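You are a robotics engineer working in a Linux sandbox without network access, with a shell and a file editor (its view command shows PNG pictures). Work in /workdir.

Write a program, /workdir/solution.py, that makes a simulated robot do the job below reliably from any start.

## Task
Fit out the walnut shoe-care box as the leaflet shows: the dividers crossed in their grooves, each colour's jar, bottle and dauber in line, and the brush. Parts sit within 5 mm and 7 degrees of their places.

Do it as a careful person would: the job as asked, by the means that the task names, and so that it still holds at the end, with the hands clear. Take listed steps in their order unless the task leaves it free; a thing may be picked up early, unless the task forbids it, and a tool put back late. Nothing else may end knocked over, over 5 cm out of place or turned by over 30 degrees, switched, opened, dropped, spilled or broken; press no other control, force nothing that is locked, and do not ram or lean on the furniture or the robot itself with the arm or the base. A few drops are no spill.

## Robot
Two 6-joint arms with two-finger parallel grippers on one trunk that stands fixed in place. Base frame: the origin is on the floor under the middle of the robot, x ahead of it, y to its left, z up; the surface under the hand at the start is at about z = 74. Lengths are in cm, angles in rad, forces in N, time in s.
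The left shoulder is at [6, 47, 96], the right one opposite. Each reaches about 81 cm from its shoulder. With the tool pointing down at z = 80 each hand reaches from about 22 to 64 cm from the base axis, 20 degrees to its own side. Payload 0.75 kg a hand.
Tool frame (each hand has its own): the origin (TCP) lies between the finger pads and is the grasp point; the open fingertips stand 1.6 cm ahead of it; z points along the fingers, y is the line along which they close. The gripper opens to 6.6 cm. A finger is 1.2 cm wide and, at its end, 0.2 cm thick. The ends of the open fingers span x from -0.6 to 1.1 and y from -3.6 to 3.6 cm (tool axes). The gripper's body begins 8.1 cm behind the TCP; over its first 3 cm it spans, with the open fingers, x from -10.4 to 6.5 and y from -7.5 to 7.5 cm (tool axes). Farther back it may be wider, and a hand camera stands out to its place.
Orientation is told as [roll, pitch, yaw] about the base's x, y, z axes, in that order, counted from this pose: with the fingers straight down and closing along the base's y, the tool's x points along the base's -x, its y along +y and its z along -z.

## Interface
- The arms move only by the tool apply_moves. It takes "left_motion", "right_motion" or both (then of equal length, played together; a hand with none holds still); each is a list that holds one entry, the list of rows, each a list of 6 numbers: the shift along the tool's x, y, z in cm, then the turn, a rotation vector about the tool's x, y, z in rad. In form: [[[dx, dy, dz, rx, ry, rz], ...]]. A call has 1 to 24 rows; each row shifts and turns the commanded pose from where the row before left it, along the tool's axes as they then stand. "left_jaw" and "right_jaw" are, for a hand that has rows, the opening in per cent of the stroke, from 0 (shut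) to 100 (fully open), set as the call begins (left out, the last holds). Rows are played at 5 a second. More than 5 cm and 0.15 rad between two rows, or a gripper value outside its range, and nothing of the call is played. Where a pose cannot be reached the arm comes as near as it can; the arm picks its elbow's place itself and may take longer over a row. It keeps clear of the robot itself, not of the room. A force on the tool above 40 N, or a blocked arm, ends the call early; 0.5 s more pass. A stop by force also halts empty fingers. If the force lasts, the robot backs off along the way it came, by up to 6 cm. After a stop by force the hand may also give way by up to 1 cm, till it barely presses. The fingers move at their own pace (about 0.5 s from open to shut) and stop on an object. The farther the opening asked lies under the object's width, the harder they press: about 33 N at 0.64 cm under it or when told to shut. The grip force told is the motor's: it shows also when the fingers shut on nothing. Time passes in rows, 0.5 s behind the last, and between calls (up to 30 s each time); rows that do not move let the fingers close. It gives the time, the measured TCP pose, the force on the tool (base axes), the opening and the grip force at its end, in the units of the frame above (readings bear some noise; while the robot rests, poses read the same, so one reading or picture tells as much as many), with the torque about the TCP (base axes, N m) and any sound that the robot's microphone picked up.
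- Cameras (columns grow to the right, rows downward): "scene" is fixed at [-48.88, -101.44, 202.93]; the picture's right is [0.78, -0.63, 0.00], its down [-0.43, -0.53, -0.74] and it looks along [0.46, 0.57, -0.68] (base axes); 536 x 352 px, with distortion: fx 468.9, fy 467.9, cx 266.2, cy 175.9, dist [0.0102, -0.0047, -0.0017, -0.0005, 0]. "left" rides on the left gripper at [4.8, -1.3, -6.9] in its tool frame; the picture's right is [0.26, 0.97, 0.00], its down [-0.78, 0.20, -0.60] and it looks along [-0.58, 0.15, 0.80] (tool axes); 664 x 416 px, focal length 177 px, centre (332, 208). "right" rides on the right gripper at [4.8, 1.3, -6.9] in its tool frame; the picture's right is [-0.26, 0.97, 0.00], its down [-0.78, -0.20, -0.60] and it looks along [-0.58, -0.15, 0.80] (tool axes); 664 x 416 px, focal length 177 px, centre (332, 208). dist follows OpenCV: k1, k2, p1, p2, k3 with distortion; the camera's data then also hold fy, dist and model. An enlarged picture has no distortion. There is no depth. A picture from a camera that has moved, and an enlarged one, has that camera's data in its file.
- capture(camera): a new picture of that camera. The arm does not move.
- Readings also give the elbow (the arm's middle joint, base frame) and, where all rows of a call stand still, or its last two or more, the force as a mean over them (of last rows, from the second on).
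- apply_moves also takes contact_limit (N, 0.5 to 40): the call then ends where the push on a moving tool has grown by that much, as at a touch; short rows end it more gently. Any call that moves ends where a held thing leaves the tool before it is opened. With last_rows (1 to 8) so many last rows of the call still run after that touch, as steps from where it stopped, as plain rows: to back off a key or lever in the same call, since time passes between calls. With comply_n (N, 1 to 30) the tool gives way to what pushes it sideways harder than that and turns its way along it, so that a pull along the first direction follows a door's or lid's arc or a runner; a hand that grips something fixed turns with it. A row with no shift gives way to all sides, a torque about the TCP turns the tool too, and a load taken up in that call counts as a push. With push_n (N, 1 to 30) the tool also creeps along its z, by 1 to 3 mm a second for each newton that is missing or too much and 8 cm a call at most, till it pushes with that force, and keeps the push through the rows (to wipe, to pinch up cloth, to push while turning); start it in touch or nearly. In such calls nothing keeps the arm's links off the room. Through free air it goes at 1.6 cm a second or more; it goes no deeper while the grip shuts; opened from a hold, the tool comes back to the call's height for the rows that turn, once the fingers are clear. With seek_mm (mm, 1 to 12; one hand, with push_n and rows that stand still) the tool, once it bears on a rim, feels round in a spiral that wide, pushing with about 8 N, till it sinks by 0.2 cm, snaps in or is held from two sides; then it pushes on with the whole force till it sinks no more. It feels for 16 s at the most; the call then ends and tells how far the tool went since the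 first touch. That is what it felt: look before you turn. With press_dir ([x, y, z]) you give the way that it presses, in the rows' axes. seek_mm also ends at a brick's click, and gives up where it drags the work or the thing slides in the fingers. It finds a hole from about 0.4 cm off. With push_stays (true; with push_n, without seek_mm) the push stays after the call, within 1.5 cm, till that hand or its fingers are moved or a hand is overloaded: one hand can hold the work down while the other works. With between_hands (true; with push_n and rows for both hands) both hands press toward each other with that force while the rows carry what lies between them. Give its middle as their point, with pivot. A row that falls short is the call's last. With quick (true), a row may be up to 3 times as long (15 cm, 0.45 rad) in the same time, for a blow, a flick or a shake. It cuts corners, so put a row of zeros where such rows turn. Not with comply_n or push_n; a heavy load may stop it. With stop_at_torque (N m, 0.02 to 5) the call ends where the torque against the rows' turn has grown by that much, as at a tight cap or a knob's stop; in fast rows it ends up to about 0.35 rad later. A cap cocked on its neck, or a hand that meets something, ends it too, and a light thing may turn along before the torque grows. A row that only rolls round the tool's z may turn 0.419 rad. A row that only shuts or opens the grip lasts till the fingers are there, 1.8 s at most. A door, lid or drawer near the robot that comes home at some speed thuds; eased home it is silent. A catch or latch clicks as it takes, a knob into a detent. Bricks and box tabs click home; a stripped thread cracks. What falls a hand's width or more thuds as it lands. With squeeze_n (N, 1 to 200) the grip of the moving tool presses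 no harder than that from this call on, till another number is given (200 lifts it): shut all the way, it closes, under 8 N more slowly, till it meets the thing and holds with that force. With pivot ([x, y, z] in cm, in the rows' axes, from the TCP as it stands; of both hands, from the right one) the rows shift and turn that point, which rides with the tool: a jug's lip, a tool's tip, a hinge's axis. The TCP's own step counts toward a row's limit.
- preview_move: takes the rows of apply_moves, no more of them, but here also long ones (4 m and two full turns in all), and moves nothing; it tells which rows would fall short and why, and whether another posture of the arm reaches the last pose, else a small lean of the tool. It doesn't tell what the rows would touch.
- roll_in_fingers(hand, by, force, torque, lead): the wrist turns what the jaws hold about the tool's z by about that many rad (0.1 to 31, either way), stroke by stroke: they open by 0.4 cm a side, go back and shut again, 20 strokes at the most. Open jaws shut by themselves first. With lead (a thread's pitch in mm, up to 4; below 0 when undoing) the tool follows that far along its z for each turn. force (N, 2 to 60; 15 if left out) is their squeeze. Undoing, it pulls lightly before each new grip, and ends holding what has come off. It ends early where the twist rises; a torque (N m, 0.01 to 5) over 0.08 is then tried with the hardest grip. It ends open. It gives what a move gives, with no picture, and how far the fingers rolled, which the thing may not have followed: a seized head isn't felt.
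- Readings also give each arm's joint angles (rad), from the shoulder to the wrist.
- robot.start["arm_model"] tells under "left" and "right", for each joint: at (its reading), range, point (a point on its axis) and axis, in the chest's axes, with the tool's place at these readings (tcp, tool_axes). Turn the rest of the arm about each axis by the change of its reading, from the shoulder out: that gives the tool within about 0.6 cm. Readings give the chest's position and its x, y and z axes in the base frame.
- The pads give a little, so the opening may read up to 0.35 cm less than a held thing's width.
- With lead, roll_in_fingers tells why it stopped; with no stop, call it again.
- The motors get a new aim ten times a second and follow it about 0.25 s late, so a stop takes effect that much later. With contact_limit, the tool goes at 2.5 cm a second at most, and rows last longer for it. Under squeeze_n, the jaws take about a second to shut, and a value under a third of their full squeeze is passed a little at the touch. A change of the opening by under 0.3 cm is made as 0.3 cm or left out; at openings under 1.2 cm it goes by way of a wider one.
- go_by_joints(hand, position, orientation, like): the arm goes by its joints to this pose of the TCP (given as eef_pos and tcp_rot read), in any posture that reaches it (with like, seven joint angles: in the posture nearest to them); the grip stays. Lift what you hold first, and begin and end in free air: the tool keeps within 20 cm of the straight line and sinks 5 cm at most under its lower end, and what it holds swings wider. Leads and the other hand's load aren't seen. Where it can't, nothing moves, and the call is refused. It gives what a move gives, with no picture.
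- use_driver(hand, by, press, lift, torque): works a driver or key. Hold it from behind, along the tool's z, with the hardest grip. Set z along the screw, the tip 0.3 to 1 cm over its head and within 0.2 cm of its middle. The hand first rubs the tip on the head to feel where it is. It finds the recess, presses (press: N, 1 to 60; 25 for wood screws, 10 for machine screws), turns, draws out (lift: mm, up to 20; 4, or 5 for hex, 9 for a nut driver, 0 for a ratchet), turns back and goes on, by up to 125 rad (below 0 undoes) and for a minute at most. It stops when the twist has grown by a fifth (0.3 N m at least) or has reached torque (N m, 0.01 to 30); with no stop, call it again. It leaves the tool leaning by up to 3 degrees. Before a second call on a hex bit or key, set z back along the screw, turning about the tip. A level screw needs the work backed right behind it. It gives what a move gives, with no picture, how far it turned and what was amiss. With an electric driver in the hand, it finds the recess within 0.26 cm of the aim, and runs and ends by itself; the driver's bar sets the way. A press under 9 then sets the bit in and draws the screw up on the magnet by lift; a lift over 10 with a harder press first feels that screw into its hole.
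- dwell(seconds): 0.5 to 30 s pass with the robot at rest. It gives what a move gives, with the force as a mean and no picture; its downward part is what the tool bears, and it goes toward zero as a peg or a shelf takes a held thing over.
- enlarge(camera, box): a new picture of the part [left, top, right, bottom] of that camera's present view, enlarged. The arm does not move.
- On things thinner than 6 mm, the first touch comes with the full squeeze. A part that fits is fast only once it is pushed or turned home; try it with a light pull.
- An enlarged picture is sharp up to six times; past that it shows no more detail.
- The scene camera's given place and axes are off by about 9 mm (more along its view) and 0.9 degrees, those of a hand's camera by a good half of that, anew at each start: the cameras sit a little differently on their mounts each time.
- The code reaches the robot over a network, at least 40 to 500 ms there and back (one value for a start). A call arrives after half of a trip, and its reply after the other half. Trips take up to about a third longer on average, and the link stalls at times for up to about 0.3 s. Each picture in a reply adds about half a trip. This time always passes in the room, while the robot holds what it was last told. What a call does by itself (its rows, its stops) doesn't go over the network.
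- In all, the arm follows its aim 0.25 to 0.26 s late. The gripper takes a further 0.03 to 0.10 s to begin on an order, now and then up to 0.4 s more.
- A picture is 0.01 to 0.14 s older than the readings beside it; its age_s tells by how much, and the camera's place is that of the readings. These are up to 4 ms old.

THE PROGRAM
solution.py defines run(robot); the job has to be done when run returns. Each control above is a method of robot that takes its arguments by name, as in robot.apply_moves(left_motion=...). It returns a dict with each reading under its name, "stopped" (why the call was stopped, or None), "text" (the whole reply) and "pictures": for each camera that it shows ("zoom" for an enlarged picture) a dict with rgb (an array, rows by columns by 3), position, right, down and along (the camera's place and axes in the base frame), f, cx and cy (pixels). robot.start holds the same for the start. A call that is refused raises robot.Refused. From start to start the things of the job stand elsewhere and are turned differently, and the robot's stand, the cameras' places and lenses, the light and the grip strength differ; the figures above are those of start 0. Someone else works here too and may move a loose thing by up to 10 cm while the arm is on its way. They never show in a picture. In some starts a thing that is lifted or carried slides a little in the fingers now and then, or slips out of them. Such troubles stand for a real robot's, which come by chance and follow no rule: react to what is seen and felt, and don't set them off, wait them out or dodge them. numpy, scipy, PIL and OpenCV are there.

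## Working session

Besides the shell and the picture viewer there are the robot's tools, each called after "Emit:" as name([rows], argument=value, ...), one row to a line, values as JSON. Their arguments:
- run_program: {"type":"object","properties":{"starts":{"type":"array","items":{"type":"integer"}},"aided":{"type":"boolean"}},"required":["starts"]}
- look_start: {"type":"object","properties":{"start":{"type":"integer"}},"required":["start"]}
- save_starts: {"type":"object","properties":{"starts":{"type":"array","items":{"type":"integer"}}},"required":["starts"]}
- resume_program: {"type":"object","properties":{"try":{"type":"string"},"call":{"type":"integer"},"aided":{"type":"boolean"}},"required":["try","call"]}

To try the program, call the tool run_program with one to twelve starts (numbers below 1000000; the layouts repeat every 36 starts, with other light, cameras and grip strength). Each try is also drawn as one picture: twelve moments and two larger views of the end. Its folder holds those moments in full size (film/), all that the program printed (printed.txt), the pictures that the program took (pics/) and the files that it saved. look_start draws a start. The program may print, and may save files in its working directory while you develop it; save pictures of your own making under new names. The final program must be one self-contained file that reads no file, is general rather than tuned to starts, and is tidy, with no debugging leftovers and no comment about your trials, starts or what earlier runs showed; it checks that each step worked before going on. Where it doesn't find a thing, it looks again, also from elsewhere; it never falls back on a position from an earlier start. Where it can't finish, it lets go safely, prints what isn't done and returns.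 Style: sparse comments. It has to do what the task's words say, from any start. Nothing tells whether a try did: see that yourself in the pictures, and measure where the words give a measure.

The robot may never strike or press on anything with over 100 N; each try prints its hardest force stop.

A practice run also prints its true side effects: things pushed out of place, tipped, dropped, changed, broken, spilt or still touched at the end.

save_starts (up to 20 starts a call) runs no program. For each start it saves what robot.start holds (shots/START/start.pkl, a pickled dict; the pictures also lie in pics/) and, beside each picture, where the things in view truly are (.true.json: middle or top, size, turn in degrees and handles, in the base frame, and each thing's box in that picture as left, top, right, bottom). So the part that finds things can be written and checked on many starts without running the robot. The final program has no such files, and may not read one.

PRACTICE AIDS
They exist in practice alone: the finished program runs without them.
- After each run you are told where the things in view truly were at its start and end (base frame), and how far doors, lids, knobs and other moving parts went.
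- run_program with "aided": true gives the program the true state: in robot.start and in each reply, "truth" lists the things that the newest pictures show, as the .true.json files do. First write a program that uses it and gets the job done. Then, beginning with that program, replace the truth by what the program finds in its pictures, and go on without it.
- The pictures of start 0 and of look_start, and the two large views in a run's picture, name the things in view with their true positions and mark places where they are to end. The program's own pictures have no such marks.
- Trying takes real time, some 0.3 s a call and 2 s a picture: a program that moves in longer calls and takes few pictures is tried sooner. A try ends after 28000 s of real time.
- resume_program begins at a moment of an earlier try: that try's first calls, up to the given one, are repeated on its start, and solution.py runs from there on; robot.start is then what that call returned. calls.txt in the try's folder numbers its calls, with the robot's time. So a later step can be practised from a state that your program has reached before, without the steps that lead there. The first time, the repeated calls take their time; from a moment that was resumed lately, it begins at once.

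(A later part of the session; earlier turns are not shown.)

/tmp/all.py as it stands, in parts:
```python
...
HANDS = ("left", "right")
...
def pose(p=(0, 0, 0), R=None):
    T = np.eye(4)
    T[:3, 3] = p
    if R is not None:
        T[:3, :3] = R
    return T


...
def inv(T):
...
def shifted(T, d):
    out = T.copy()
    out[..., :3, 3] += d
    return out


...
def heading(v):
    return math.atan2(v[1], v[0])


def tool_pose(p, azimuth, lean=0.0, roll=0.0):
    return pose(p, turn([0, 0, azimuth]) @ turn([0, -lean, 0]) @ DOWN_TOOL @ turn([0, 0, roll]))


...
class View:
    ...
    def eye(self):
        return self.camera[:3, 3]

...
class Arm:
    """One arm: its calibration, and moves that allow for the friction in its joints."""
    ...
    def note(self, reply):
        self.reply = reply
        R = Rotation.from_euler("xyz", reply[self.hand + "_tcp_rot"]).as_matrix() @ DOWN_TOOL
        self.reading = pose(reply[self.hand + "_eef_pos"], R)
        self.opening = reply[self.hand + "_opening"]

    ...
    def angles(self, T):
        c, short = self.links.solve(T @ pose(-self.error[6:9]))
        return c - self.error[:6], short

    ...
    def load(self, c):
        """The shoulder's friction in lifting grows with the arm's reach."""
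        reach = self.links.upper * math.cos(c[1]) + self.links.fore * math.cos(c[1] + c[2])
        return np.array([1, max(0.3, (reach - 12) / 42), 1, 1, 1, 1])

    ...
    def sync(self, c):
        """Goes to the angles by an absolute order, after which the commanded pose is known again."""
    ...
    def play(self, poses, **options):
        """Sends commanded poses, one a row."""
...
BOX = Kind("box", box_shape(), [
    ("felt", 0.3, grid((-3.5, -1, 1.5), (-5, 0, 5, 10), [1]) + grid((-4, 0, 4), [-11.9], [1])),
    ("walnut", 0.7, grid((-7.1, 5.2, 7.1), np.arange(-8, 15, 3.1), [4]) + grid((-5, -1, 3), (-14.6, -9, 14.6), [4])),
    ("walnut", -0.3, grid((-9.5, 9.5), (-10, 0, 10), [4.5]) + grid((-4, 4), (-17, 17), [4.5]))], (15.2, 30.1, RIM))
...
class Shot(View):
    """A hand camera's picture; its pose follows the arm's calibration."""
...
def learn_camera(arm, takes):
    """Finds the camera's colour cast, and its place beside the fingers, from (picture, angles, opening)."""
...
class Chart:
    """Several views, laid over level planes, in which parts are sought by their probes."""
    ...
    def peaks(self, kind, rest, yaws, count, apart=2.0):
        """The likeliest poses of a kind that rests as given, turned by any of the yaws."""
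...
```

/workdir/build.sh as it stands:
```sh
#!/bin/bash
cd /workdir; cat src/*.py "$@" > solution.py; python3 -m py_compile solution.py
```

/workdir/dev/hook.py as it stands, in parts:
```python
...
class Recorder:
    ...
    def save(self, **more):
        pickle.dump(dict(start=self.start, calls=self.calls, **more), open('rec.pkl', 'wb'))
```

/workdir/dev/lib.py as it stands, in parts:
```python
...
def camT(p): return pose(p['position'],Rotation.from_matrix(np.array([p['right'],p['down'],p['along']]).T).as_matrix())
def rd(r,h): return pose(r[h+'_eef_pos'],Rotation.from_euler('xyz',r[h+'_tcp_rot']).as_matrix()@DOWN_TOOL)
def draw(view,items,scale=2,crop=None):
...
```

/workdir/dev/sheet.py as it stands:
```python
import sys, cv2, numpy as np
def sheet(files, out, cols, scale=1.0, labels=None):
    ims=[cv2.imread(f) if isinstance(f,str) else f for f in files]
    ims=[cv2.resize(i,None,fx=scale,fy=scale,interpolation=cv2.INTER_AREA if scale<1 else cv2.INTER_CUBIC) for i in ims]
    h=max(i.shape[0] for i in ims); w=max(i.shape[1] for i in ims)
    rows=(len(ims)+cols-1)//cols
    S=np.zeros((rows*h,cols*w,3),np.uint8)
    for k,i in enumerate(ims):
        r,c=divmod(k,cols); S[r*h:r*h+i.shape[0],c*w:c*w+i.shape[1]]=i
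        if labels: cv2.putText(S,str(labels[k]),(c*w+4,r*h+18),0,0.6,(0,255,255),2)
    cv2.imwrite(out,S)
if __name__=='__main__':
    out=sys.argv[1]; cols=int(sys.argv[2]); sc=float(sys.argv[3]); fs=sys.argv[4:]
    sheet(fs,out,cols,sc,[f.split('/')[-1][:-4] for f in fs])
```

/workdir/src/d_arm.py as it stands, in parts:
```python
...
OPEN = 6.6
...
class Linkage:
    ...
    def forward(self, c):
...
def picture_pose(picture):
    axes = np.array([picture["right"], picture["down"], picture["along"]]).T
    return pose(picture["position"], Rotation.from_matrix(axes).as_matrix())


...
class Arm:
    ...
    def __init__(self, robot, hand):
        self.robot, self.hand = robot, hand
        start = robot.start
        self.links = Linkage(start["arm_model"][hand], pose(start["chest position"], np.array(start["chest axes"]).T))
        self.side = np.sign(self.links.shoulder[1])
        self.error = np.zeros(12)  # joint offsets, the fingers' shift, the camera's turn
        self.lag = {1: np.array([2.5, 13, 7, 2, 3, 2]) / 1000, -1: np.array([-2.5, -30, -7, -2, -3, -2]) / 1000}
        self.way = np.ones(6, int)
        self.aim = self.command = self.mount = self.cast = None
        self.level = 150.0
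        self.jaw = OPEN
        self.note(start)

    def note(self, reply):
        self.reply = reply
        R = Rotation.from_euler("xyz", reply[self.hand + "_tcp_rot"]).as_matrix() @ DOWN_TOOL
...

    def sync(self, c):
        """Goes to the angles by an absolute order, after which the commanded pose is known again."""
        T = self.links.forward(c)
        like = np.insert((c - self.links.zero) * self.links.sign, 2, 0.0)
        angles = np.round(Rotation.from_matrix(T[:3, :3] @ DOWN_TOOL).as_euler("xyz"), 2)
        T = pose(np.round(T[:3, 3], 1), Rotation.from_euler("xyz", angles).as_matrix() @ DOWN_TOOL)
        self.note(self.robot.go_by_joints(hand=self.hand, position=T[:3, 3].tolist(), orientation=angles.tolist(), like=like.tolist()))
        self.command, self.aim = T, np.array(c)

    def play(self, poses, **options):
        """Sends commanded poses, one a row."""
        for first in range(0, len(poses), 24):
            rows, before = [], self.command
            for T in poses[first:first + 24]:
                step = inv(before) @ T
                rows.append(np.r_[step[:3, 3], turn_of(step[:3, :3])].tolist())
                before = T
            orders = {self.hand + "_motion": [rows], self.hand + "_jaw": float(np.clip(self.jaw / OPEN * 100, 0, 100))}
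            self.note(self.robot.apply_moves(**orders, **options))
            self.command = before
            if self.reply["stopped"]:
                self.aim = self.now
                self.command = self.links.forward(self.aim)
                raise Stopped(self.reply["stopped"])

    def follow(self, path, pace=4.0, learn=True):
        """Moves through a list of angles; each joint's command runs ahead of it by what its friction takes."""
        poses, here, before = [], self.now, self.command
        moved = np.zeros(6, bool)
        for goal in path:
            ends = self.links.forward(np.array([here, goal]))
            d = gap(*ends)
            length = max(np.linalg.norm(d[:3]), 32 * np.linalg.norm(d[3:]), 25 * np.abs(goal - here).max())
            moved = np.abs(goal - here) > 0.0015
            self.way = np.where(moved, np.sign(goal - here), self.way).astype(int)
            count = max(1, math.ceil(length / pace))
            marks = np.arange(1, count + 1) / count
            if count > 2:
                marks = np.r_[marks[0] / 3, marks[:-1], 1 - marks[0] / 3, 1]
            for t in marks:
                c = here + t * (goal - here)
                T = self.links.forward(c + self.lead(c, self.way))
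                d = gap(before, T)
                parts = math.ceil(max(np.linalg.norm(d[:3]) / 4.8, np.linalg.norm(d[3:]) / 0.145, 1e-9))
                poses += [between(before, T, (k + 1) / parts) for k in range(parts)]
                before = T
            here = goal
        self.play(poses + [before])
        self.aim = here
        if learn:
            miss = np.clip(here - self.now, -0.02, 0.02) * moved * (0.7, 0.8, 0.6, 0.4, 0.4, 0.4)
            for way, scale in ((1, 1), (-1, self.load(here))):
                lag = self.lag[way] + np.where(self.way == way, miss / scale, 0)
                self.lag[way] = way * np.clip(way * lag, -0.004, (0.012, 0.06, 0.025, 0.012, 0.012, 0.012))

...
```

```bash
cd /workdir && cat src/e_world.py dev/hook.py dev/survey_exp.py dev/lib.py
```

```text
# ---------------------------------------------------------------- what is where

CONTACT = np.array([PAD, 0, 0.9])
HALF_TURN = planar(0, 0, 0, np.pi)


def ring(radius, z, n=6):
    return [(radius * math.cos(a), radius * math.sin(a), z) for a in np.arange(n) * 2 * np.pi / n]


def grid(xs, ys, zs):
    return list(itertools.product(xs, ys, zs))


class Kind:
    """A sort of part. Probes are (material, weight, points): inside it, or with a weight below 0 beside it."""

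    def __init__(self, name, shape, probes, size, width=0.0, opening=0.0, holds=(), round_=False, bases=(0.0,)):
        self.name, self.shape, self.probes, self.size = name, shape, probes, np.array(size)
        self.width, self.opening, self.round, self.bases = width, opening, round_, bases
        self.middle = np.array([0, 0, size[2] / 2])
        self.radius = np.linalg.norm(size) / 2
        self.turns = np.array([planar(0, 0, 0, a) for a in np.arange(0, 2 * np.pi, np.pi / (12 if round_ else 1))])
        self.leans = np.tile(np.radians(np.arange(-48, 65, 8)), len(holds))
        self.holds = np.repeat(np.array(holds, float).reshape(-1, 3), len(self.leans) // max(1, len(holds)), 0)
        self.grasps = np.array([tool_pose(p, 0, lean) @ pose(-CONTACT) for p, lean in zip(self.holds, self.leans)])


BOX = Kind("box", box_shape(), [
    ("felt", 0.3, grid((-3.5, -1, 1.5), (-5, 0, 5, 10), [1]) + grid((-4, 0, 4), [-11.9], [1])),
    ("walnut", 0.7, grid((-7.1, 5.2, 7.1), np.arange(-8, 15, 3.1), [4]) + grid((-5, -1, 3), (-14.6, -9, 14.6), [4])),
    ("walnut", -0.3, grid((-9.5, 9.5), (-10, 0, 10), [4.5]) + grid((-4, 4), (-17, 17), [4.5]))], (15.2, 30.1, RIM))


def divider_kind(long):
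    half = 11.65 if long else 5.85
    xs = [x for x in np.arange(0.7 - half, half - 0.5, (half - 0.7) / (7 if long else 4)) if not long or abs((x + 2.9) % 5.8 - 2.9) > 0.6]
    probes = [("bright pine", 1, grid(xs, [0], [3.4])), ("bright pine", -0.8, grid(xs, (-0.9, 0.9), [3.4])),
              ("bright pine", -0.2, grid((-half - 1, half + 1), [0], [3.4]))]
    holds = [(x, 0, 2.75) for x in ((-8.7, -2.9, 2.9, 8.7) if long else (-2.9, 2.9))]
    return Kind("long divider" if long else "short divider", divider_shape(long), probes, (2 * half, 0.6, 3.4), 0.6, 2.4, holds, bases=(0.8,))


LONG, SHORT = divider_kind(True), divider_kind(False)
JARS = [Kind(c + " jar", jar_shape(c), [(c, 1, ring(1.5, 5) + ring(1, 4)), (c, -0.5, ring(3.4, 5)), ("white", -0.5, ring(0.4, 7.5, 3))],
             (4.6, 4.6, 5.3), 4.1, 5.7, [(0, 0, 4.6)], True) for c in COLOURS]
BOTTLES = [Kind(c + " bottle", bottle_shape(c), [("white", 0.5, ring(0.7, 8, 4) + ring(0.5, 7, 3)), (c, 0.6, ring(1.7, 5) + ring(1.5, 4)),
                                                 ("white", -0.4, ring(2.4, 8)), (c, -0.3, ring(3.6, 4))],
                (4.5, 4.5, 8.4), 2.3, 4.0, [(0, 0, 7.35)], True) for c in COLOURS]
DAUBERS = [Kind(c + " dauber", dauber_shape(c), [(c, 1, grid([0], [0], (3.4, 4.4, 5.4, 6.4)) + ring(0.6, 9.4, 4)),
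                                                 (c, -0.9, ring(1.5, 4.4, 4) + ring(2, 9.4, 4))],
                (2.2, 2.2, 10.4), 2.2, 3.7, [(0, 0, 9.3)], True, (0.6,)) for c in COLOURS]
BRUSH = Kind("brush", brush_shape(), [("beech", 1, grid(np.linspace(-5.4, 5.4, 6), (-1.1, 1.1), [4.4])),
                                      ("beech", -0.6, grid((-4, 0, 4), (-2.9, 2.9), [4.4]) + grid((-7.5, 7.5), (-0.8, 0.8), [4.4])),
                                      ("black", 0.3, grid((-3, 0, 3), [0], [0.4]))],
             (12.6, 3.6, 5.0), 3.6, 5.3, [(x, 0, 4.1) for x in (-2.5, 0, 2.5)])


class Shot(View):
    """A hand camera's picture; its pose follows the arm's calibration."""

    def __init__(self, arm, picture, angles, opening, zoomed=False):
        covers = [finger_hull(side, opening) for side in (1, -1)]
        super().__init__(picture, arm.mount, 1, covers)
        colour = None if zoomed else table_colour(self.rgb / np.float32(arm.cast), self.free, 0.07)
        if colour is not None:
            arm.level = 0.3 * arm.level + 0.7 * colour.mean()
        self.rgb *= np.float32(TABLE_COLOUR.mean() / (arm.level * (0.9 if zoomed else 1) * arm.cast))
        self.arm, self.angles = arm, angles
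        self.refresh()

    def refresh(self):
        self.camera, self.tool = self.arm.camera(self.angles), self.arm.true_pose(self.angles)


def learn_camera(arm, takes):
    """Finds the camera's colour cast, and its place beside the fingers, from (picture, angles, opening)."""
    picture, angles, _ = takes[0]
    mount = inv(arm.links.forward(angles)) @ picture_pose(picture)
    views = [View(p, mount, 1, [finger_hull(side, opening) for side in (1, -1)]) for p, _, opening in takes]
    colours = [c for c in (table_colour(v.rgb, v.free, 0.3) for v in views) if c is not None] or [TABLE_COLOUR]
    arm.cast = np.median([c / c.mean() for c in colours], 0) * TABLE_COLOUR.mean() / TABLE_COLOUR
    arm.level = np.median([c.mean() for c in colours])
    gain = TABLE_COLOUR.mean() / (arm.level * arm.cast)
    sights = [(View(p, mount, gain), finger_shape(side, opening), np.eye(4)) for p, _, opening in takes[:5] for side in (1, -1)]
    found = max((fit(sights, loose((0, 0, 0), (0.4, 0.4, 0.8), 0, mount[:3, :3])) for _ in range(2)), key=lambda f: f.score)
    arm.mount = inv(found.motion) @ mount if found.score > 0.4 else mount


class Calibration:
    """A Kalman filter over both arms' errors and the box's place, fed by every picture of the box."""

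    ARM = [0.02, 0.012, 0.012, 0.04, 0.03, 0.04, 0.08, 0.08, 0.1, 0.009, 0.009, 0.009]
    JITTER = np.array([0.5, 0.6, 0.8, 2.0, 2.0, 1.5]) / 1000

    def __init__(self, arms):
        self.arms = arms
        self.place = np.zeros(3)
        self.covariance = np.diag(np.r_[self.ARM, self.ARM, 1, 1, 1] ** 2)

    @property
    def box(self):
        return planar(self.place[0], self.place[1], TABLE, self.place[2])

    def put_box(self, T, shift=1.2, yaw=0.06):
        self.place = np.array([T[0, 3], T[1, 3], heading(T[:3, 0])])
        self.covariance[24:] = self.covariance[:, 24:] = 0
        self.unsettle(shift, yaw)

    def unsettle(self, shift, yaw):
        self.covariance[24:, 24:] += np.diag([shift, shift, yaw]) ** 2

    def expect(self, shot):
        """How the box seems to move in a shot with each unknown, and with the joints' play."""
        shot.refresh()
        centre, first = shot.tool[:3, 3], 12 * self.arms.index(shot.arm)
        slopes = np.zeros((6, 27))
        for k in range(12):
            D = shot.camera @ inv(shot.arm.camera(shot.angles, shot.arm.error + 1e-4 * np.eye(12)[k]))
            slopes[:, first + k] = np.r_[carry(D, centre) - centre, turn_of(D[:3, :3])] / 1e-4
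        slopes[0, 24] = slopes[1, 25] = 1
        slopes[:, 26] = np.r_[np.cross(UP, centre - self.box[:3, 3]), UP]
        play = slopes[:, first:first + 6] * self.JITTER
        return centre, slopes, play @ play.T + np.diag([0.03] * 3 + [0.0015] * 3) ** 2

    def freedom(self, shot):
        centre, slopes, noise = self.expect(shot)
        return Freedom(centre, np.linalg.cholesky(slopes @ self.covariance @ slopes.T + 4 * noise))

    def update(self, shot, freedom, found):
        centre, slopes, noise = self.expect(shot)
        seen = np.r_[carry(found.motion, centre) - centre, turn_of(found.motion[:3, :3])]
        evidence = np.linalg.inv(found.information - 0.999 * np.eye(6))
        S = slopes @ self.covariance @ slopes.T + noise + 6 * freedom.basis @ evidence @ freedom.basis.T
        S = S * max(1, seen @ np.linalg.solve(S, seen) / 16)
        gain = self.covariance @ slopes.T @ np.linalg.inv(S)
        change = gain @ seen
        self.covariance = self.covariance - gain @ S @ gain.T
        for k, arm in enumerate(self.arms):
            arm.error = arm.error + change[12 * k:12 * k + 12]
        self.place = self.place + change[24:]
        shot.refresh()


class Chart:
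    """Several views, laid over level planes, in which parts are sought by their probes."""

    def __init__(self, views, low=(14, -58), high=(84, 58), cell=0.3, margin=0):
        self.views, self.cell = views, cell
        self.origin = np.array(low, float) - margin
        xs, ys = (np.arange(a - margin, b + margin, cell) for a, b in zip(low, high))
        self.floor = np.stack(np.meshgrid(xs, ys, [TABLE], indexing="ij"), -1)[:, :, 0].astype(np.float32)
        self.levels, self.maps = {}, {}

    def level(self, z):
        if z not in self.levels:
            X, self.levels[z] = self.floor + np.float32([0, 0, z]), []
            for view in self.views:
                uv, ray = view.project(X).astype(np.float32), X - np.float32(view.eye)
                far = (ray * ray).sum(-1)
                weight = cv2.remap(view.free, uv, None, cv2.INTER_NEAREST) * np.maximum(-ray[..., 2], 0) * 900 / far ** 1.5
                self.levels[z].append((uv, weight.astype(np.float32)))
        return self.levels[z]

    def map(self, material, z):
        z = round(z * 2.5) / 2.5
        if (material, z) not in self.maps:
            level = self.level(z)
            total = sum(w * cv2.remap(v.likeness(material), uv, None, cv2.INTER_LINEAR) for v, (uv, w) in zip(self.views, level))
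            self.maps[material, z] = total / (sum(w for _, w in level) + 0.03)
        return self.maps[material, z]

    def peaks(self, kind, rest, yaws, count, apart=2.0):
        """The likeliest poses of a kind that rests as given, turned by any of the yaws."""
        best, which = np.full(self.floor.shape[:2], -9, np.float32), np.zeros(self.floor.shape[:2])
        rows, cols = best.shape
        for yaw in yaws:
            score = np.zeros_like(best)
            for material, weight, points in kind.probes:
                for x, y, z in carry(planar(0, 0, 0, yaw) @ rest, points):
                    i, j = round(x / self.cell), round(y / self.cell)
                    if z > 0 and abs(i) < rows and abs(j) < cols:
                        part = self.map(material, z)[max(i, 0):rows + min(i, 0), max(j, 0):cols + min(j, 0)]
                        score[max(-i, 0):rows + min(-i, 0), max(-j, 0):cols + min(-j, 0)] += np.float32(weight / len(points)) * part
            which[score > best] = yaw
            best = np.maximum(best, score)
        found = []
        for _ in range(count):
            i, j = np.unravel_index(best.argmax(), best.shape)
            found.append((float(best[i, j]), planar(*self.floor[i, j], which[i, j]) @ rest))
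            cv2.circle(best, (int(j), int(i)), int(apart / self.cell), -9, -1)
        return found


# ---- development hook
import pickle, time, traceback
class Recorder:
    def __init__(self, robot):
        self.robot, self.start, self.Refused, self.calls = robot, robot.start, robot.Refused, []
        self.truth = {}
        self.keep(robot.start)
    def keep(self, r):
        for i, t in enumerate(r.get('truth', [])): self.truth[t['name']] = t
    def __getattr__(self, name):
        def call(**k):
            r = getattr(self.robot, name)(**k)
            slim = {a: b for a, b in r.items() if a != 'pictures'}
            slim['pictures'] = {c: dict(p, rgb=cv2.imencode('.jpg', p['rgb'], [cv2.IMWRITE_JPEG_QUALITY, 96, cv2.IMWRITE_JPEG_SAMPLING_FACTOR, cv2.IMWRITE_JPEG_SAMPLING_FACTOR_444])[1]) for c, p in r.get('pictures', {}).items()}
            self.calls.append((name, k, slim)); self.keep(r)
            return r
        return call
    def save(self, **more):
        pickle.dump(dict(start=self.start, calls=self.calls, **more), open('rec.pkl', 'wb'))
SURVEY = [((32, 8, 100), -10, 10), ((42, 6, 98), -20, 30), ((40, 16, 100), -70, 15),
          ((48, 38, 98), -60, 5), ((42, 30, 98), 10, 25), ((28, 30, 100), 0, 0)]
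def run(robot):
    robot = Recorder(robot)
    arms = [Arm(robot, h) for h in HANDS]
    park = lambda a: a.angles(tool_pose((30, 42 * a.side, 106), -0.2 * a.side, 0.1))[0]
    for a in arms: a.sync(park(a))
    takes = {}
    for a in arms:
        takes[a.hand] = []
        for (x, y, z), az, lean in SURVEY:
            T = tool_pose((x, y * a.side, z), np.radians(az * a.side), np.radians(lean))
            a.follow([a.angles(T)[0]])
            print(a.hand, a.miss(T).round(2), (1000 * a.lag[1]).round(), (1000 * a.lag[-1]).round())
            r = robot.capture(camera=a.hand)
        a.follow([park(a)])
    print(r.keys())
    robot.save()
import glob,sys,pickle,time,json
_src=''.join(open(f).read() for f in sorted(glob.glob('/workdir/src/*.py')))
open('/tmp/all.py','w').write(_src)
exec(compile(_src,'/tmp/all.py','exec'))
sys.path.insert(0,'/workdir/dev')
from sheet import sheet
np.set_printoptions(suppress=True,precision=3,linewidth=190)
def camT(p): return pose(p['position'],Rotation.from_matrix(np.array([p['right'],p['down'],p['along']]).T).as_matrix())
def rd(r,h): return pose(r[h+'_eef_pos'],Rotation.from_euler('xyz',r[h+'_tcp_rot']).as_matrix()@DOWN_TOOL)
def draw(view,items,scale=2,crop=None):
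    im=np.clip(view.rgb[...,::-1],0,255).astype(np.uint8).copy()
    im[view.free<.5]//=2
    im=cv2.resize(im,None,fx=scale,fy=scale,interpolation=cv2.INTER_CUBIC)
    allu=[]
    for it in items:
        shape,T=it[:2]; col=it[2] if len(it)>2 else (0,255,255)
        E=shape.edges(carry(inv(T),view.eye),T[2,:3]); u=(view.project(carry(T,E[:,:3]))+.5)*scale
        allu.append(u)
        for x,y in u.astype(int):
            if 0<=x<im.shape[1] and 0<=y<im.shape[0]: im[y,x]=col; im[y-1,x]=col
    if crop is not None:
        u=np.concatenate(allu); u=u[u[:,0]>-1000]; c=np.median(u,0) if len(u) else np.zeros(2)
        w,h=crop; x=int(np.clip(c[0]-w/2,0,max(0,im.shape[1]-w))); y=int(np.clip(c[1]-h/2,0,max(0,im.shape[0]-h)))
        im=im[y:y+h,x:x+w]
    return im
```

View /workdir/start0/pics/000_scene.png

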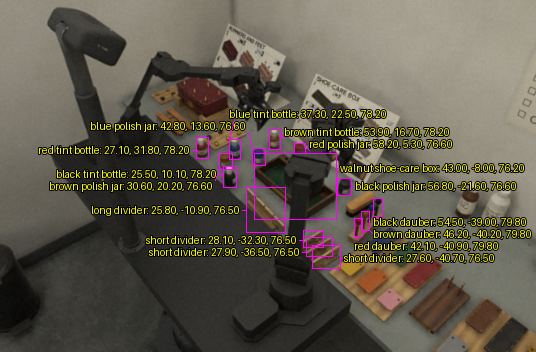

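View /workdir/start0/pics/000_left.png

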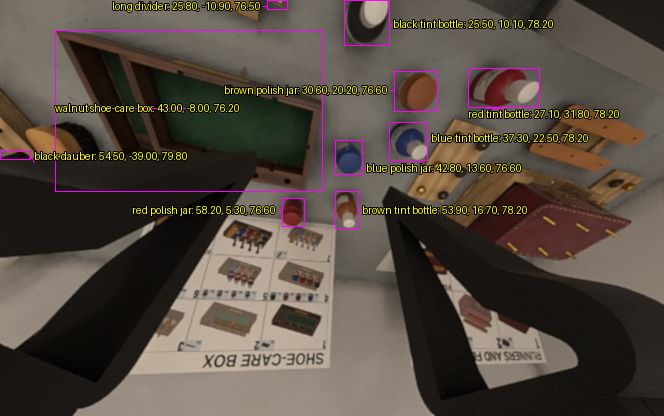

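```bash
cd /workdir && cat dev/t11.py; ls runs/014_start0; cat runs/014_start0/printed.txt; cat runs/014_start0/calls.txt | cut -c1-200 | head -12; python3 - <<'E'
import json
d=json.load(open('shots/0/pics/000_scene.true.json'))
for t in d['things']: print(t)
E
```

```text
from lib import *
R=pickle.load(open('runs/014_start0/rec.pkl','rb'))
for n,k,r in R['calls'][:2]: print(n,k,'\n',r['text'][:700])
print(R['calls'][3][2]['text'],R['calls'][3][2]['taken'])
for s in (1,7,22):
    L=pickle.load(open(f'runs/009_start{s}/log.pkl','rb'))
    for h in HANDS:
        ls=[l for l in L if l['cam']==h and l['tag']=='box']
        A=np.concatenate([np.c_[rd(l['read'],h)[:3,:3],np.eye(3)] for l in ls]); b=np.concatenate([l['pic']['position']-np.array(l['read'][h+'_eef_pos']) for l in ls])
        x=np.linalg.lstsq(A,b,rcond=None)[0]; print(s,h,x,(b-A@x).reshape(-1,3).std(0))
calls.txt
film
film.png
pics
printed.txt
rec.pkl
solution.py
left [-0.18 -0.02  0.96] [ 2. -3.  7.  3.  3.  2.] [ -6. -30.  -1.  -2.  -7.  -5.]
left [ 0.24 -0.09  0.29] [ 5. -1. -0.  3.  3.  4.] [ -6. -30.  -1.  -2.  -6.  -5.]
left [-0.06  0.02  0.78] [ 5. -1. -2.  3.  5.  4.] [ -6. -47.  -1.  -3.  -6.  -5.]
left [-0.09 -0.02  0.21] [ 5. -4.  2.  1.  3.  5.] [ -6. -47.  -1.  -3.  -6.  -5.]
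left [0.09 0.13 0.43] [ 5. -4. -1.  4.  3.  5.] [ -6. -58.  -1.  -3.  -3.  -7.]
left [0.1  0.08 0.01] [ 5. -4. -2.  4.  4.  6.] [ -2. -54.  -1.  -3.  -3.  -7.]
right [ 0.1  -0.08  0.9 ] [ 1. -3.  7.  2.  3.  1.] [ -2. -30.  -5.  -3.  -5.  -2.]
right [0.38 0.17 0.35] [ 1. -1.  0.  2.  3.  1.] [ -5. -30.  -5.  -5.  -7.  -4.]
right [-0.05  0.1   0.91] [ 1. -1. -4.  3.  5.  1.] [ -4. -48.  -5.  -5.  -7.  -4.]
right [0.04 0.17 0.6 ] [ 1. -4. -4.  3.  5.  1.] [ -3. -48.  -5.  -3.  -7.  -2.]
right [-0.3  -0.01  0.09] [ 5. -4.  2.  3.  5.  6.] [ -3. -60.  -5.  -4.  -7.  -2.]
right [-0.04  0.07  0.18] [ 7. -4.  2.  3.  5.  6.] [ -3. -60.  -5.  -4.  -7.  -1.]
dict_keys(['stopped', 'text', 'taken', 'pictures'])
1 1.9 s go_by_joints
2 3.3 s go_by_joints
3 6.3 s apply_moves
4 6.4 s capture
5 8.4 s apply_moves
6 8.5 s capture
7 11.5 s apply_moves
8 11.6 s capture
9 14.1 s apply_moves
10 14.1 s capture
11 17.8 s apply_moves
12 17.8 s capture
{'name': 'walnut shoe-care box', 'centre': [43.0, -8.0, 76.2], 'size': [30.1, 15.2, 4.4], 'yaw': -90.0, 'tilt': 0, 'foot_top_z': [74.0, 78.4], 'box': [254, 153, 336, 219]}
{'name': 'long divider', 'centre': [25.8, -10.9, 76.5], 'size': [23.3, 0.6, 3.4], 'yaw': -94.0, 'tilt': 0, 'foot_top_z': [74.8, 78.2], 'box': [246, 187, 285, 232]}
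{'name': 'short divider', 'centre': [28.1, -32.3, 76.5], 'size': [11.7, 0.6, 3.4], 'yaw': -3.0, 'tilt': 0, 'foot_top_z': [74.8, 78.2], 'box': [303, 230, 323, 247]}
{'name': 'short divider', 'centre': [27.9, -36.5, 76.5], 'size': [11.7, 0.6, 3.4], 'yaw': -3.0, 'tilt': 0, 'foot_top_z': [74.8, 78.2], 'box': [306, 237, 332, 256]}
{'name': 'short divider', 'centre': [27.6, -40.7, 76.5], 'size': [11.7, 0.6, 3.4], 'yaw': -3.0, 'tilt': 0, 'foot_top_z': [74.8, 78.2], 'box': [312, 245, 340, 268]}
{'name': 'black polish jar', 'centre': [56.8, -21.6, 76.6], 'size': [4.7, 4.7, 5.3], 'yaw': 23.0, 'tilt': 0, 'foot_top_z': [74.0, 79.3], 'box': [337, 178, 351, 195]}
{'name': 'black tint bottle', 'centre': [25.5, 10.1, 78.2], 'size': [4.6, 4.6, 8.4], 'yaw': 83.0, 'tilt': 0, 'foot_top_z': [74.0, 82.4], 'box': [223, 166, 236, 187]}
{'name': 'black dauber', 'centre': [54.5, -39.0, 79.8], 'size': [2.2, 2.2, 10.4], 'yaw': -81.0, 'tilt': 0, 'foot_top_z': [74.6, 85.0], 'box': [373, 198, 382, 216]}
{'name': 'brown polish jar', 'centre': [30.6, 20.2, 76.6], 'size': [4.7, 4.7, 5.3], 'yaw': 4.0, 'tilt': 0, 'foot_top_z': [74.0, 79.3], 'box': [219, 153, 232, 169]}
{'name': 'brown tint bottle', 'centre': [53.9, 16.7, 78.2], 'size': [4.6, 4.6, 8.4], 'yaw': 4.0, 'tilt': 0, 'foot_top_z': [74.0, 82.4], 'box': [269, 129, 280, 149]}
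{'name': 'brown dauber', 'centre': [46.2, -40.2, 79.8], 'size': [2.2, 2.2, 10.4], 'yaw': -81.0, 'tilt': 0, 'foot_top_z': [74.6, 85.0], 'box': [361, 211, 369, 230]}
{'name': 'red polish jar', 'centre': [58.2, 5.3, 76.6], 'size': [4.7, 4.7, 5.3], 'yaw': 99.0, 'tilt': 0, 'foot_top_z': [74.0, 79.3], 'box': [294, 143, 305, 153]}
{'name': 'red tint bottle', 'centre': [27.1, 31.8, 78.2], 'size': [4.6, 4.6, 8.4], 'yaw': -30.0, 'tilt': 0, 'foot_top_z': [74.0, 82.4], 'box': [196, 137, 208, 158]}
{'name': 'red dauber', 'centre': [42.1, -40.9, 79.8], 'size': [2.2, 2.2, 10.4], 'yaw': -81.0, 'tilt': 0, 'foot_top_z': [74.6, 85.0], 'box': [354, 218, 362, 236]}
{'name': 'blue polish jar', 'centre': [42.8, 13.6, 76.6], 'size': [4.7, 4.7, 5.3], 'yaw': 11.0, 'tilt': 0, 'foot_top_z': [74.0, 79.3], 'box': [252, 148, 265, 165]}
{'name': 'blue tint bottle', 'centre': [37.3, 22.5, 78.2], 'size': [4.6, 4.6, 8.4], 'yaw': -10.0, 'tilt': 0, 'foot_top_z': [74.0, 82.4], 'box': [229, 139, 240, 159]}
```

```bash
cd /workdir && cat > dev/cmd_exp.py <<'E'
def run(robot):
    robot = Recorder(robot)
    a = Arm(robot, 'left')
    def pv(tag):
        r = robot.preview_move(left_motion=[[[0,0,0,0,0,0]]]); print(tag, 'PV0', r['text'][:400], {k:v for k,v in r.items() if k not in('text','pictures')})
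        r = robot.preview_move(left_motion=[[[-80,0,0,0,0,0]]]); print(tag, 'PV', r['text'][:600])
    pv('start')
    T = tool_pose((32, 30, 100), 0, 0)
    a.sync(a.angles(T)[0]); print('after sync', a.reading[:3,3], a.command[:3,3]); print(a.reply['text'])
    pv('sync')
    for i in range(3):
        a.play([a.command]*5); print('zero', a.reading[:3,3])
    a.play([shifted(a.command,(0,0,2))]*3); print('up2', a.reading[:3,3], a.command[:3,3])
    a.play([shifted(a.command,(0,0,-2))]*3); print('down2', a.reading[:3,3], a.command[:3,3])
    robot.save()
E
./build.sh dev/hook.py dev/cmd_exp.py
```

```text
(no output)
```

Emit:
run_program(starts=[0])

```text
start 0: the program ran to its end; ended at 9 s after 10 calls; force stops 0; side effects: none; picture: runs/015_start0/film.png
truly, at the start (base frame, cm): walnut shoe-care box middle [43.0, -8.0, 76.2], turned -90.0 degrees; long divider middle [25.8, -10.9, 76.5], turned -94.0 degrees; short divider middle [28.1, -32.3, 76.5], turned -3.0 degrees; short divider middle [27.9, -36.5, 76.5], turned -3.0 degrees; short divider middle [27.6, -40.7, 76.5], turned -3.0 degrees; black polish jar middle [56.8, -21.6, 76.6], turned 23.0 degrees; black tint bottle middle [25.5, 10.1, 78.2], turned 83.0 degrees; black dauber middle [54.5, -39.0, 79.8], turned -81.0 degrees; brown polish jar middle [30.6, 20.2, 76.6], turned 4.0 degrees; brown tint bottle middle [53.9, 16.7, 78.2], turned 4.0 degrees; brown dauber middle [46.2, -40.2, 79.8], turned -81.0 degrees; red polish jar middle [58.2, 5.3, 76.6], turned 99.0 degrees; red tint bottle middle [27.1, 31.8, 78.2], turned -30.0 degrees; red dauber middle [42.1, -40.9, 79.8], turned -81.0 degrees; blue polish jar middle [42.8, 13.6, 76.6], turned 11.0 degrees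; blue tint bottle middle [37.3, 22.5, 78.2], turned -10.0 degrees
truly, at the end (base frame, cm): walnut shoe-care box middle [43.0, -8.0, 76.2], turned -90.0 degrees; long divider middle [25.8, -10.9, 76.5], turned -94.0 degrees; short divider middle [28.1, -32.3, 76.5], turned -3.0 degrees; short divider middle [27.9, -36.5, 76.5], turned -3.0 degrees; short divider middle [27.6, -40.7, 76.5], turned -3.0 degrees; black polish jar middle [56.8, -21.6, 76.6], turned 23.0 degrees; black tint bottle middle [25.5, 10.1, 78.2], turned 83.0 degrees; black dauber middle [54.5, -39.0, 79.8], turned -81.0 degrees; brown polish jar middle [30.6, 20.2, 76.6], turned 4.0 degrees; brown tint bottle middle [53.9, 16.7, 78.2], turned 4.0 degrees; brown dauber middle [46.2, -40.2, 79.8], turned -81.0 degrees; red polish jar middle [58.2, 5.3, 76.6], turned 99.0 degrees; red tint bottle middle [27.1, 31.8, 78.2], turned -30.0 degrees; red dauber middle [42.1, -40.9, 79.8], turned -81.0 degrees; blue polish jar middle [42.8, 13.6, 76.6], turned 11.0 degrees; blue tint bottle middle [37.3, 22.5, 78.2], turned -10.0 degrees
start PV0 every row is in reach {'stopped': None, 'every row is in reach': ''}
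start PV left hand would fall short: row 1 (row 1: the arm is stretched; short by 71.8 cm and 0.0 rad; no clear posture reaches the last pose from here)
after sync [32.04 29.79 99.19] [ 32.  30. 100.]
time: 2.0
left_eef_pos: [32.04, 29.79, 99.19]
left_tcp_rot: [0.014, 0.026, 0.002]
left_ft_force: [2.7, -2.1, 0.9]
left_torque: [0.0, 0.08, 0.01]
left_opening: 6.59
left_grasp_force: 0.0
left_joint angles: [0.581, -0.106, 0.0, 1.923, 0.003, 1.356, 0.583]
left_elbow: [8.28, 45.5, 126.51]
right_eef_pos: [40.19, -28.33, 102.96]
right_tcp_rot: [-0.005, 0.009, 0.001]
right_ft_force: [0.8, 0.5, 1.2]
right_torque: [-0.02, 0.01, 0.01]
right_opening: 6.59
right_grasp_force: 0.1
right_joint angles: [0.499, 0.112, 0.0, 1.532, 0.002, 1.508, 0.497]
right_elbow: [14.1, -42.59, 125.1]
chest position: [-0.01, -0.01, 96.01]
chest axes: [[1.0, 0.0, 0.0], [0.0, 1.0, 0.0], [0.0, 0.0, 1.0]]
sync PV0 every row is in reach {'stopped': None, 'every row is in reach': ''}
sync PV left hand would fall short: row 1 (row 1: the arm is stretched; short by 52.7 cm and 0.0 rad; no clear posture reaches the last pose from here)
zero [31.99 29.84 99.14]
zero [32.   29.85 99.14]
zero [31.99 29.87 99.13]
up2 [ 31.9   29.83 100.75] [ 32.  30. 102.]
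down2 [32.1  29.72 99.73] [ 32.  30. 100.]
```

```bash
cd /workdir && cat > dev/t12.py <<'E'
from lib import *
class Fake:
    def __init__(s,start): s.start=start
def load(path):
    R=pickle.load(open(path,'rb'))
    arms={h:Arm(Fake(R['start']),h) for h in HANDS}; takes={h:[] for h in HANDS}
    for n,k,r in R['calls']:
        if 'left_eef_pos' in r:
            for a in arms.values(): a.note(r)
        if n=='capture':
            h=k['camera']; p=dict(r['pictures'][h]); p['rgb']=cv2.imdecode(p['rgb'],1)
            takes[h].append((p,arms[h].now,arms[h].opening))
    return R,arms,takes
if __name__=='__main__':
    R,arms,takes=load('runs/014_start0/rec.pkl')
    t=time.time()
    shots=[]
    for h in HANDS:
        learn_camera(arms[h],takes[h]); print(arms[h].mount[:3,3],arms[h].cast,arms[h].level)
        shots+=[Shot(arms[h],*k) for k in takes[h]]
    print(time.time()-t)
    ch=Chart(shots,(28,-28),(68,26),0.6,18)
    pk=ch.peaks(BOX,np.eye(4),np.radians(np.arange(0,360,8)),3,6)
    for s,T in pk: print(s,T[:3,3],np.degrees(heading(T[:3,0])))
    print(time.time()-t)
    ims=[draw(s,[(BOX.shape,pk[0][1])],1) for s in shots]
    cv2.imwrite('view/a.png',np.vstack([np.hstack(ims[i:i+3]) for i in range(0,12,3)]))
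E
python3 dev/t12.py
```

```text
[ 4.3   -0.681 -6.343] [1.14  1.002 0.873] 96.46813838683335
[ 5.116  1.284 -7.442] [1.071 1.005 0.932] 111.28019710997772
1.1421105861663818
0.557144045829773 [41.2 -8.2 74. ] 0.0
0.4478330910205841 [ 41.8 -14.2  74. ] 8.0
0.4260619580745697 [40.6 -2.2 74. ] 176.0
1.348093032836914
```

View /workdir/view/a.png

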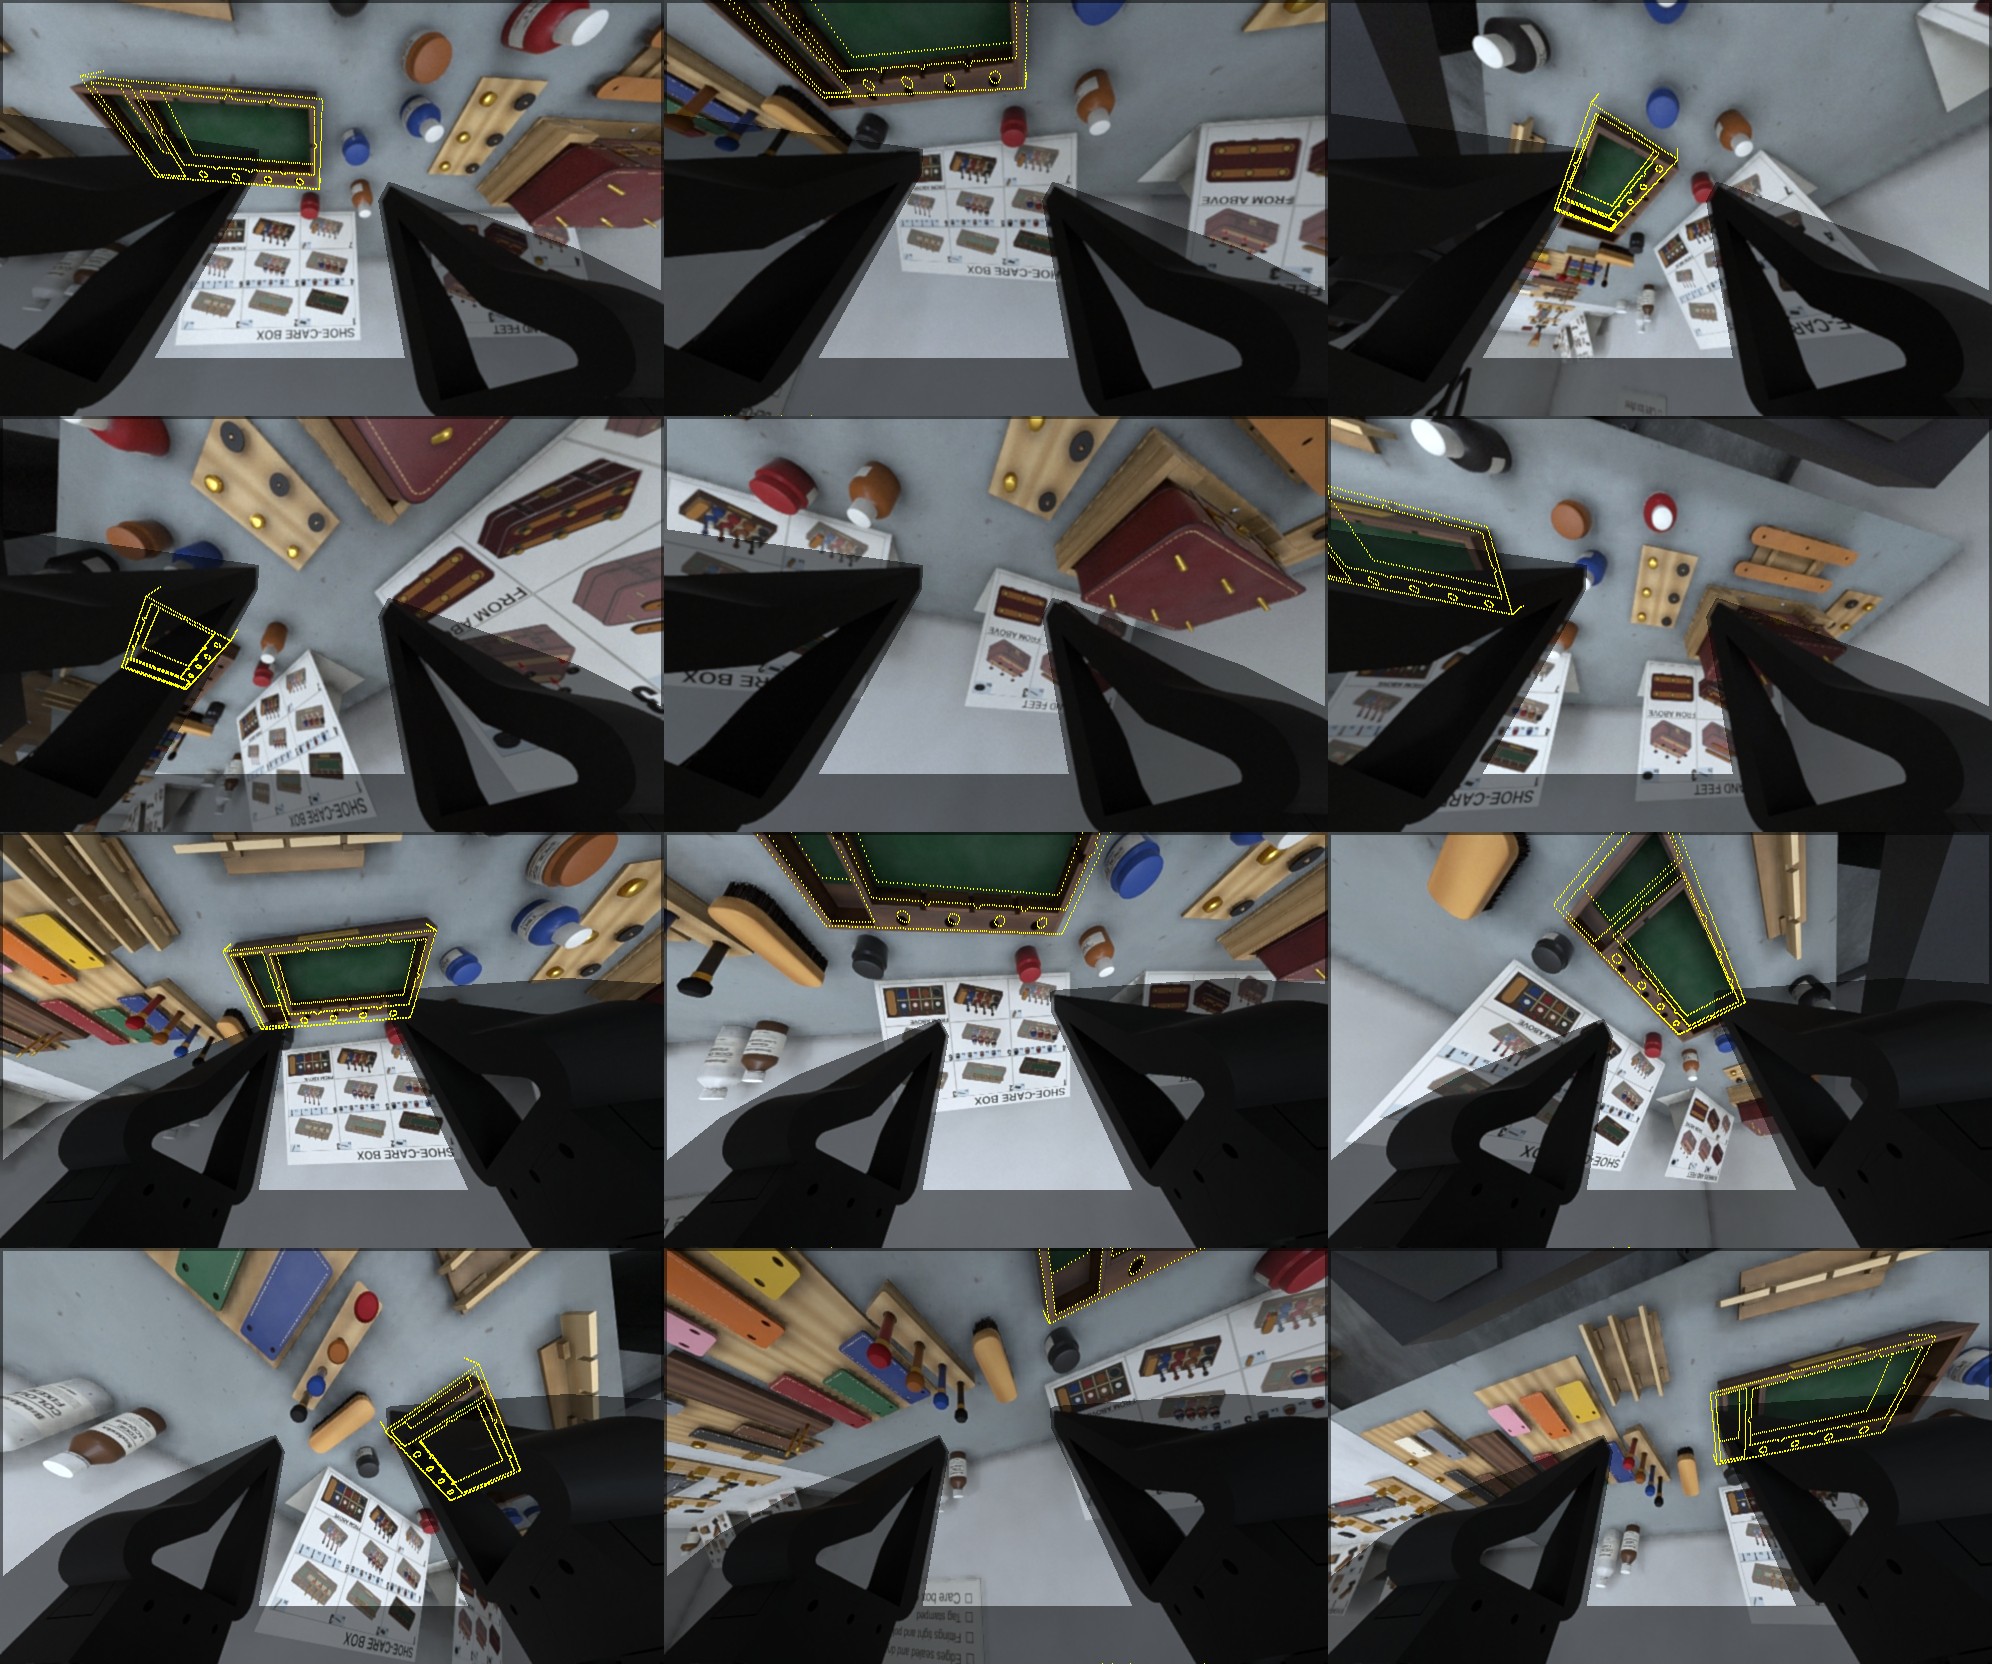

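```bash
cd /workdir && python3 - <<'E'
import pickle,numpy as np
for h in ('left','right'):
    P=np.array([pickle.load(open(f'shots/{s}/start.pkl','rb'))[h+'_eef_pos'] for s in range(36)]); print(h,P.min(0),P.max(0))
s=pickle.load(open('shots/0/start.pkl','rb')); print(s['arm_model']['left']['range'])
E
python3 - <<'E'
import re
p='/workdir/src/d_arm.py'; s=open(p).read()
a=s.index('    def sync(self, c):'); b=s.index('    def play(self')
s=s[:a]+'''    def sync(self):
        """An absolute order to where the arm stands; after it the commanded pose is the one that is read."""
        reply = self.reply
        self.note(self.robot.go_by_joints(hand=self.hand, position=list(reply[self.hand + "_eef_pos"]),
                                          orientation=list(reply[self.hand + "_tcp_rot"]), like=list(reply[self.hand + "_joint angles"])))
        self.command = self.reading

'''+s[b:]
s=s.replace('''        self.aim = self.command = self.mount = self.cast = None
''','''        self.mount = self.cast = None
''').replace('''        self.jaw = OPEN
        self.note(start)
''','''        self.jaw = OPEN
        self.note(start)
        self.command = self.reading
        self.mount = pose((4.78, -1.265 * self.side, -6.947), self.reading[:3, :3].T @ picture_pose(start["pictures"][hand])[:3, :3])
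''').replace("        self.mount = self.cast = None\n","        self.cast = np.ones(3)\n").replace('''                self.aim = self.now
                self.command = self.links.forward(self.aim)
''','''                self.command = self.reading
''').replace("        self.aim = here\n","")
open(p,'w').write(s)
p='/workdir/src/e_world.py'; s=open(p).read()
s=s.replace('''    picture, angles, _ = takes[0]
    mount = inv(arm.links.forward(angles)) @ picture_pose(picture)
''','''    mount = arm.mount
''')
open(p,'w').write(s)
E
cat > dev/t13.py <<'E'
from lib import *
for s in range(0,36,4):
    st=pickle.load(open(f'shots/{s}/start.pkl','rb'))
    for h in HANDS:
        M=inv(rd(st,h))@camT(st['pictures'][h]); print(s,h,M[:3,3],M[:3,0].round(4),M[:3,2].round(4),st['pictures'][h]['f'],st['pictures'][h]['cx'],st['pictures'][h]['cy'],st['pictures'][h]['rgb'].shape)
E
python3 dev/t13.py
```

```text
left [27.18  1.74 95.93] [ 41.79  27.   108.43]
right [ 26.09 -76.25  96.17] [ 44.65  -8.68 109.14]
[[-3.05433, 3.05433], [-1.81514, 1.22173], [0.0, 0.0], [0.03491, 3.10669], [-3.05433, 3.05433], [-1.8326, 2.19911], [-3.05433, 3.05433]]
0 left [ 4.783 -1.257 -6.953] [ 0.255  0.967 -0.001] [-0.576  0.153  0.803] 177.1 332.0 208.0 (416, 664, 3)
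0 right [ 4.782  1.342 -6.883] [-0.255  0.967 -0.   ] [-0.577 -0.152  0.803] 177.1 332.0 208.0 (416, 664, 3)
4 left [ 4.762 -1.27  -6.939] [ 0.255  0.967 -0.   ] [-0.577  0.152  0.802] 177.1 332.0 208.0 (416, 664, 3)
4 right [ 4.761  1.189 -6.901] [-0.257  0.966 -0.001] [-0.577 -0.152  0.802] 177.1 332.0 208.0 (416, 664, 3)
8 left [ 4.776 -1.26  -6.92 ] [0.257 0.966 0.001] [-0.577  0.153  0.803] 177.1 332.0 208.0 (416, 664, 3)
8 right [ 4.688  1.231 -6.9  ] [-0.255  0.967  0.001] [-0.578 -0.153  0.802] 177.1 332.0 208.0 (416, 664, 3)
12 left [ 4.783 -1.293 -6.937] [0.256 0.967 0.001] [-0.578  0.152  0.802] 177.1 332.0 208.0 (416, 664, 3)
12 right [ 4.863  1.228 -6.883] [-0.256  0.967 -0.001] [-0.578 -0.152  0.802] 177.1 332.0 208.0 (416, 664, 3)
16 left [ 4.775 -1.285 -6.95 ] [ 0.256  0.967 -0.002] [-0.579  0.155  0.8  ] 177.1 332.0 208.0 (416, 664, 3)
16 right [ 4.842  1.345 -6.892] [-0.256  0.967 -0.003] [-0.58  -0.151  0.801] 177.1 332.0 208.0 (416, 664, 3)
20 left [ 4.805 -1.247 -6.942] [ 0.257  0.966 -0.003] [-0.575  0.155  0.803] 177.1 332.0 208.0 (416, 664, 3)
20 right [ 4.772  1.383 -6.873] [-0.254  0.967 -0.002] [-0.576 -0.15   0.804] 177.1 332.0 208.0 (416, 664, 3)
24 left [ 4.749 -1.247 -6.933] [0.257 0.967 0.   ] [-0.578  0.153  0.802] 177.1 332.0 208.0 (416, 664, 3)
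24 right [ 4.67   1.23  -6.891] [-0.256  0.967  0.001] [-0.577 -0.153  0.802] 177.1 332.0 208.0 (416, 664, 3)
28 left [ 4.77  -1.293 -6.932] [0.256 0.967 0.001] [-0.576  0.152  0.803] 177.1 332.0 208.0 (416, 664, 3)
28 right [ 4.89   1.241 -6.885] [-0.256  0.967  0.001] [-0.576 -0.153  0.803] 177.1 332.0 208.0 (416, 664, 3)
32 left [ 4.829 -1.277 -6.893] [0.256 0.967 0.001] [-0.578  0.152  0.801] 177.1 332.0 208.0 (416, 664, 3)
32 right [ 4.794  1.334 -6.891] [-0.255  0.967 -0.001] [-0.578 -0.151  0.802] 177.1 332.0 208.0 (416, 664, 3)
```

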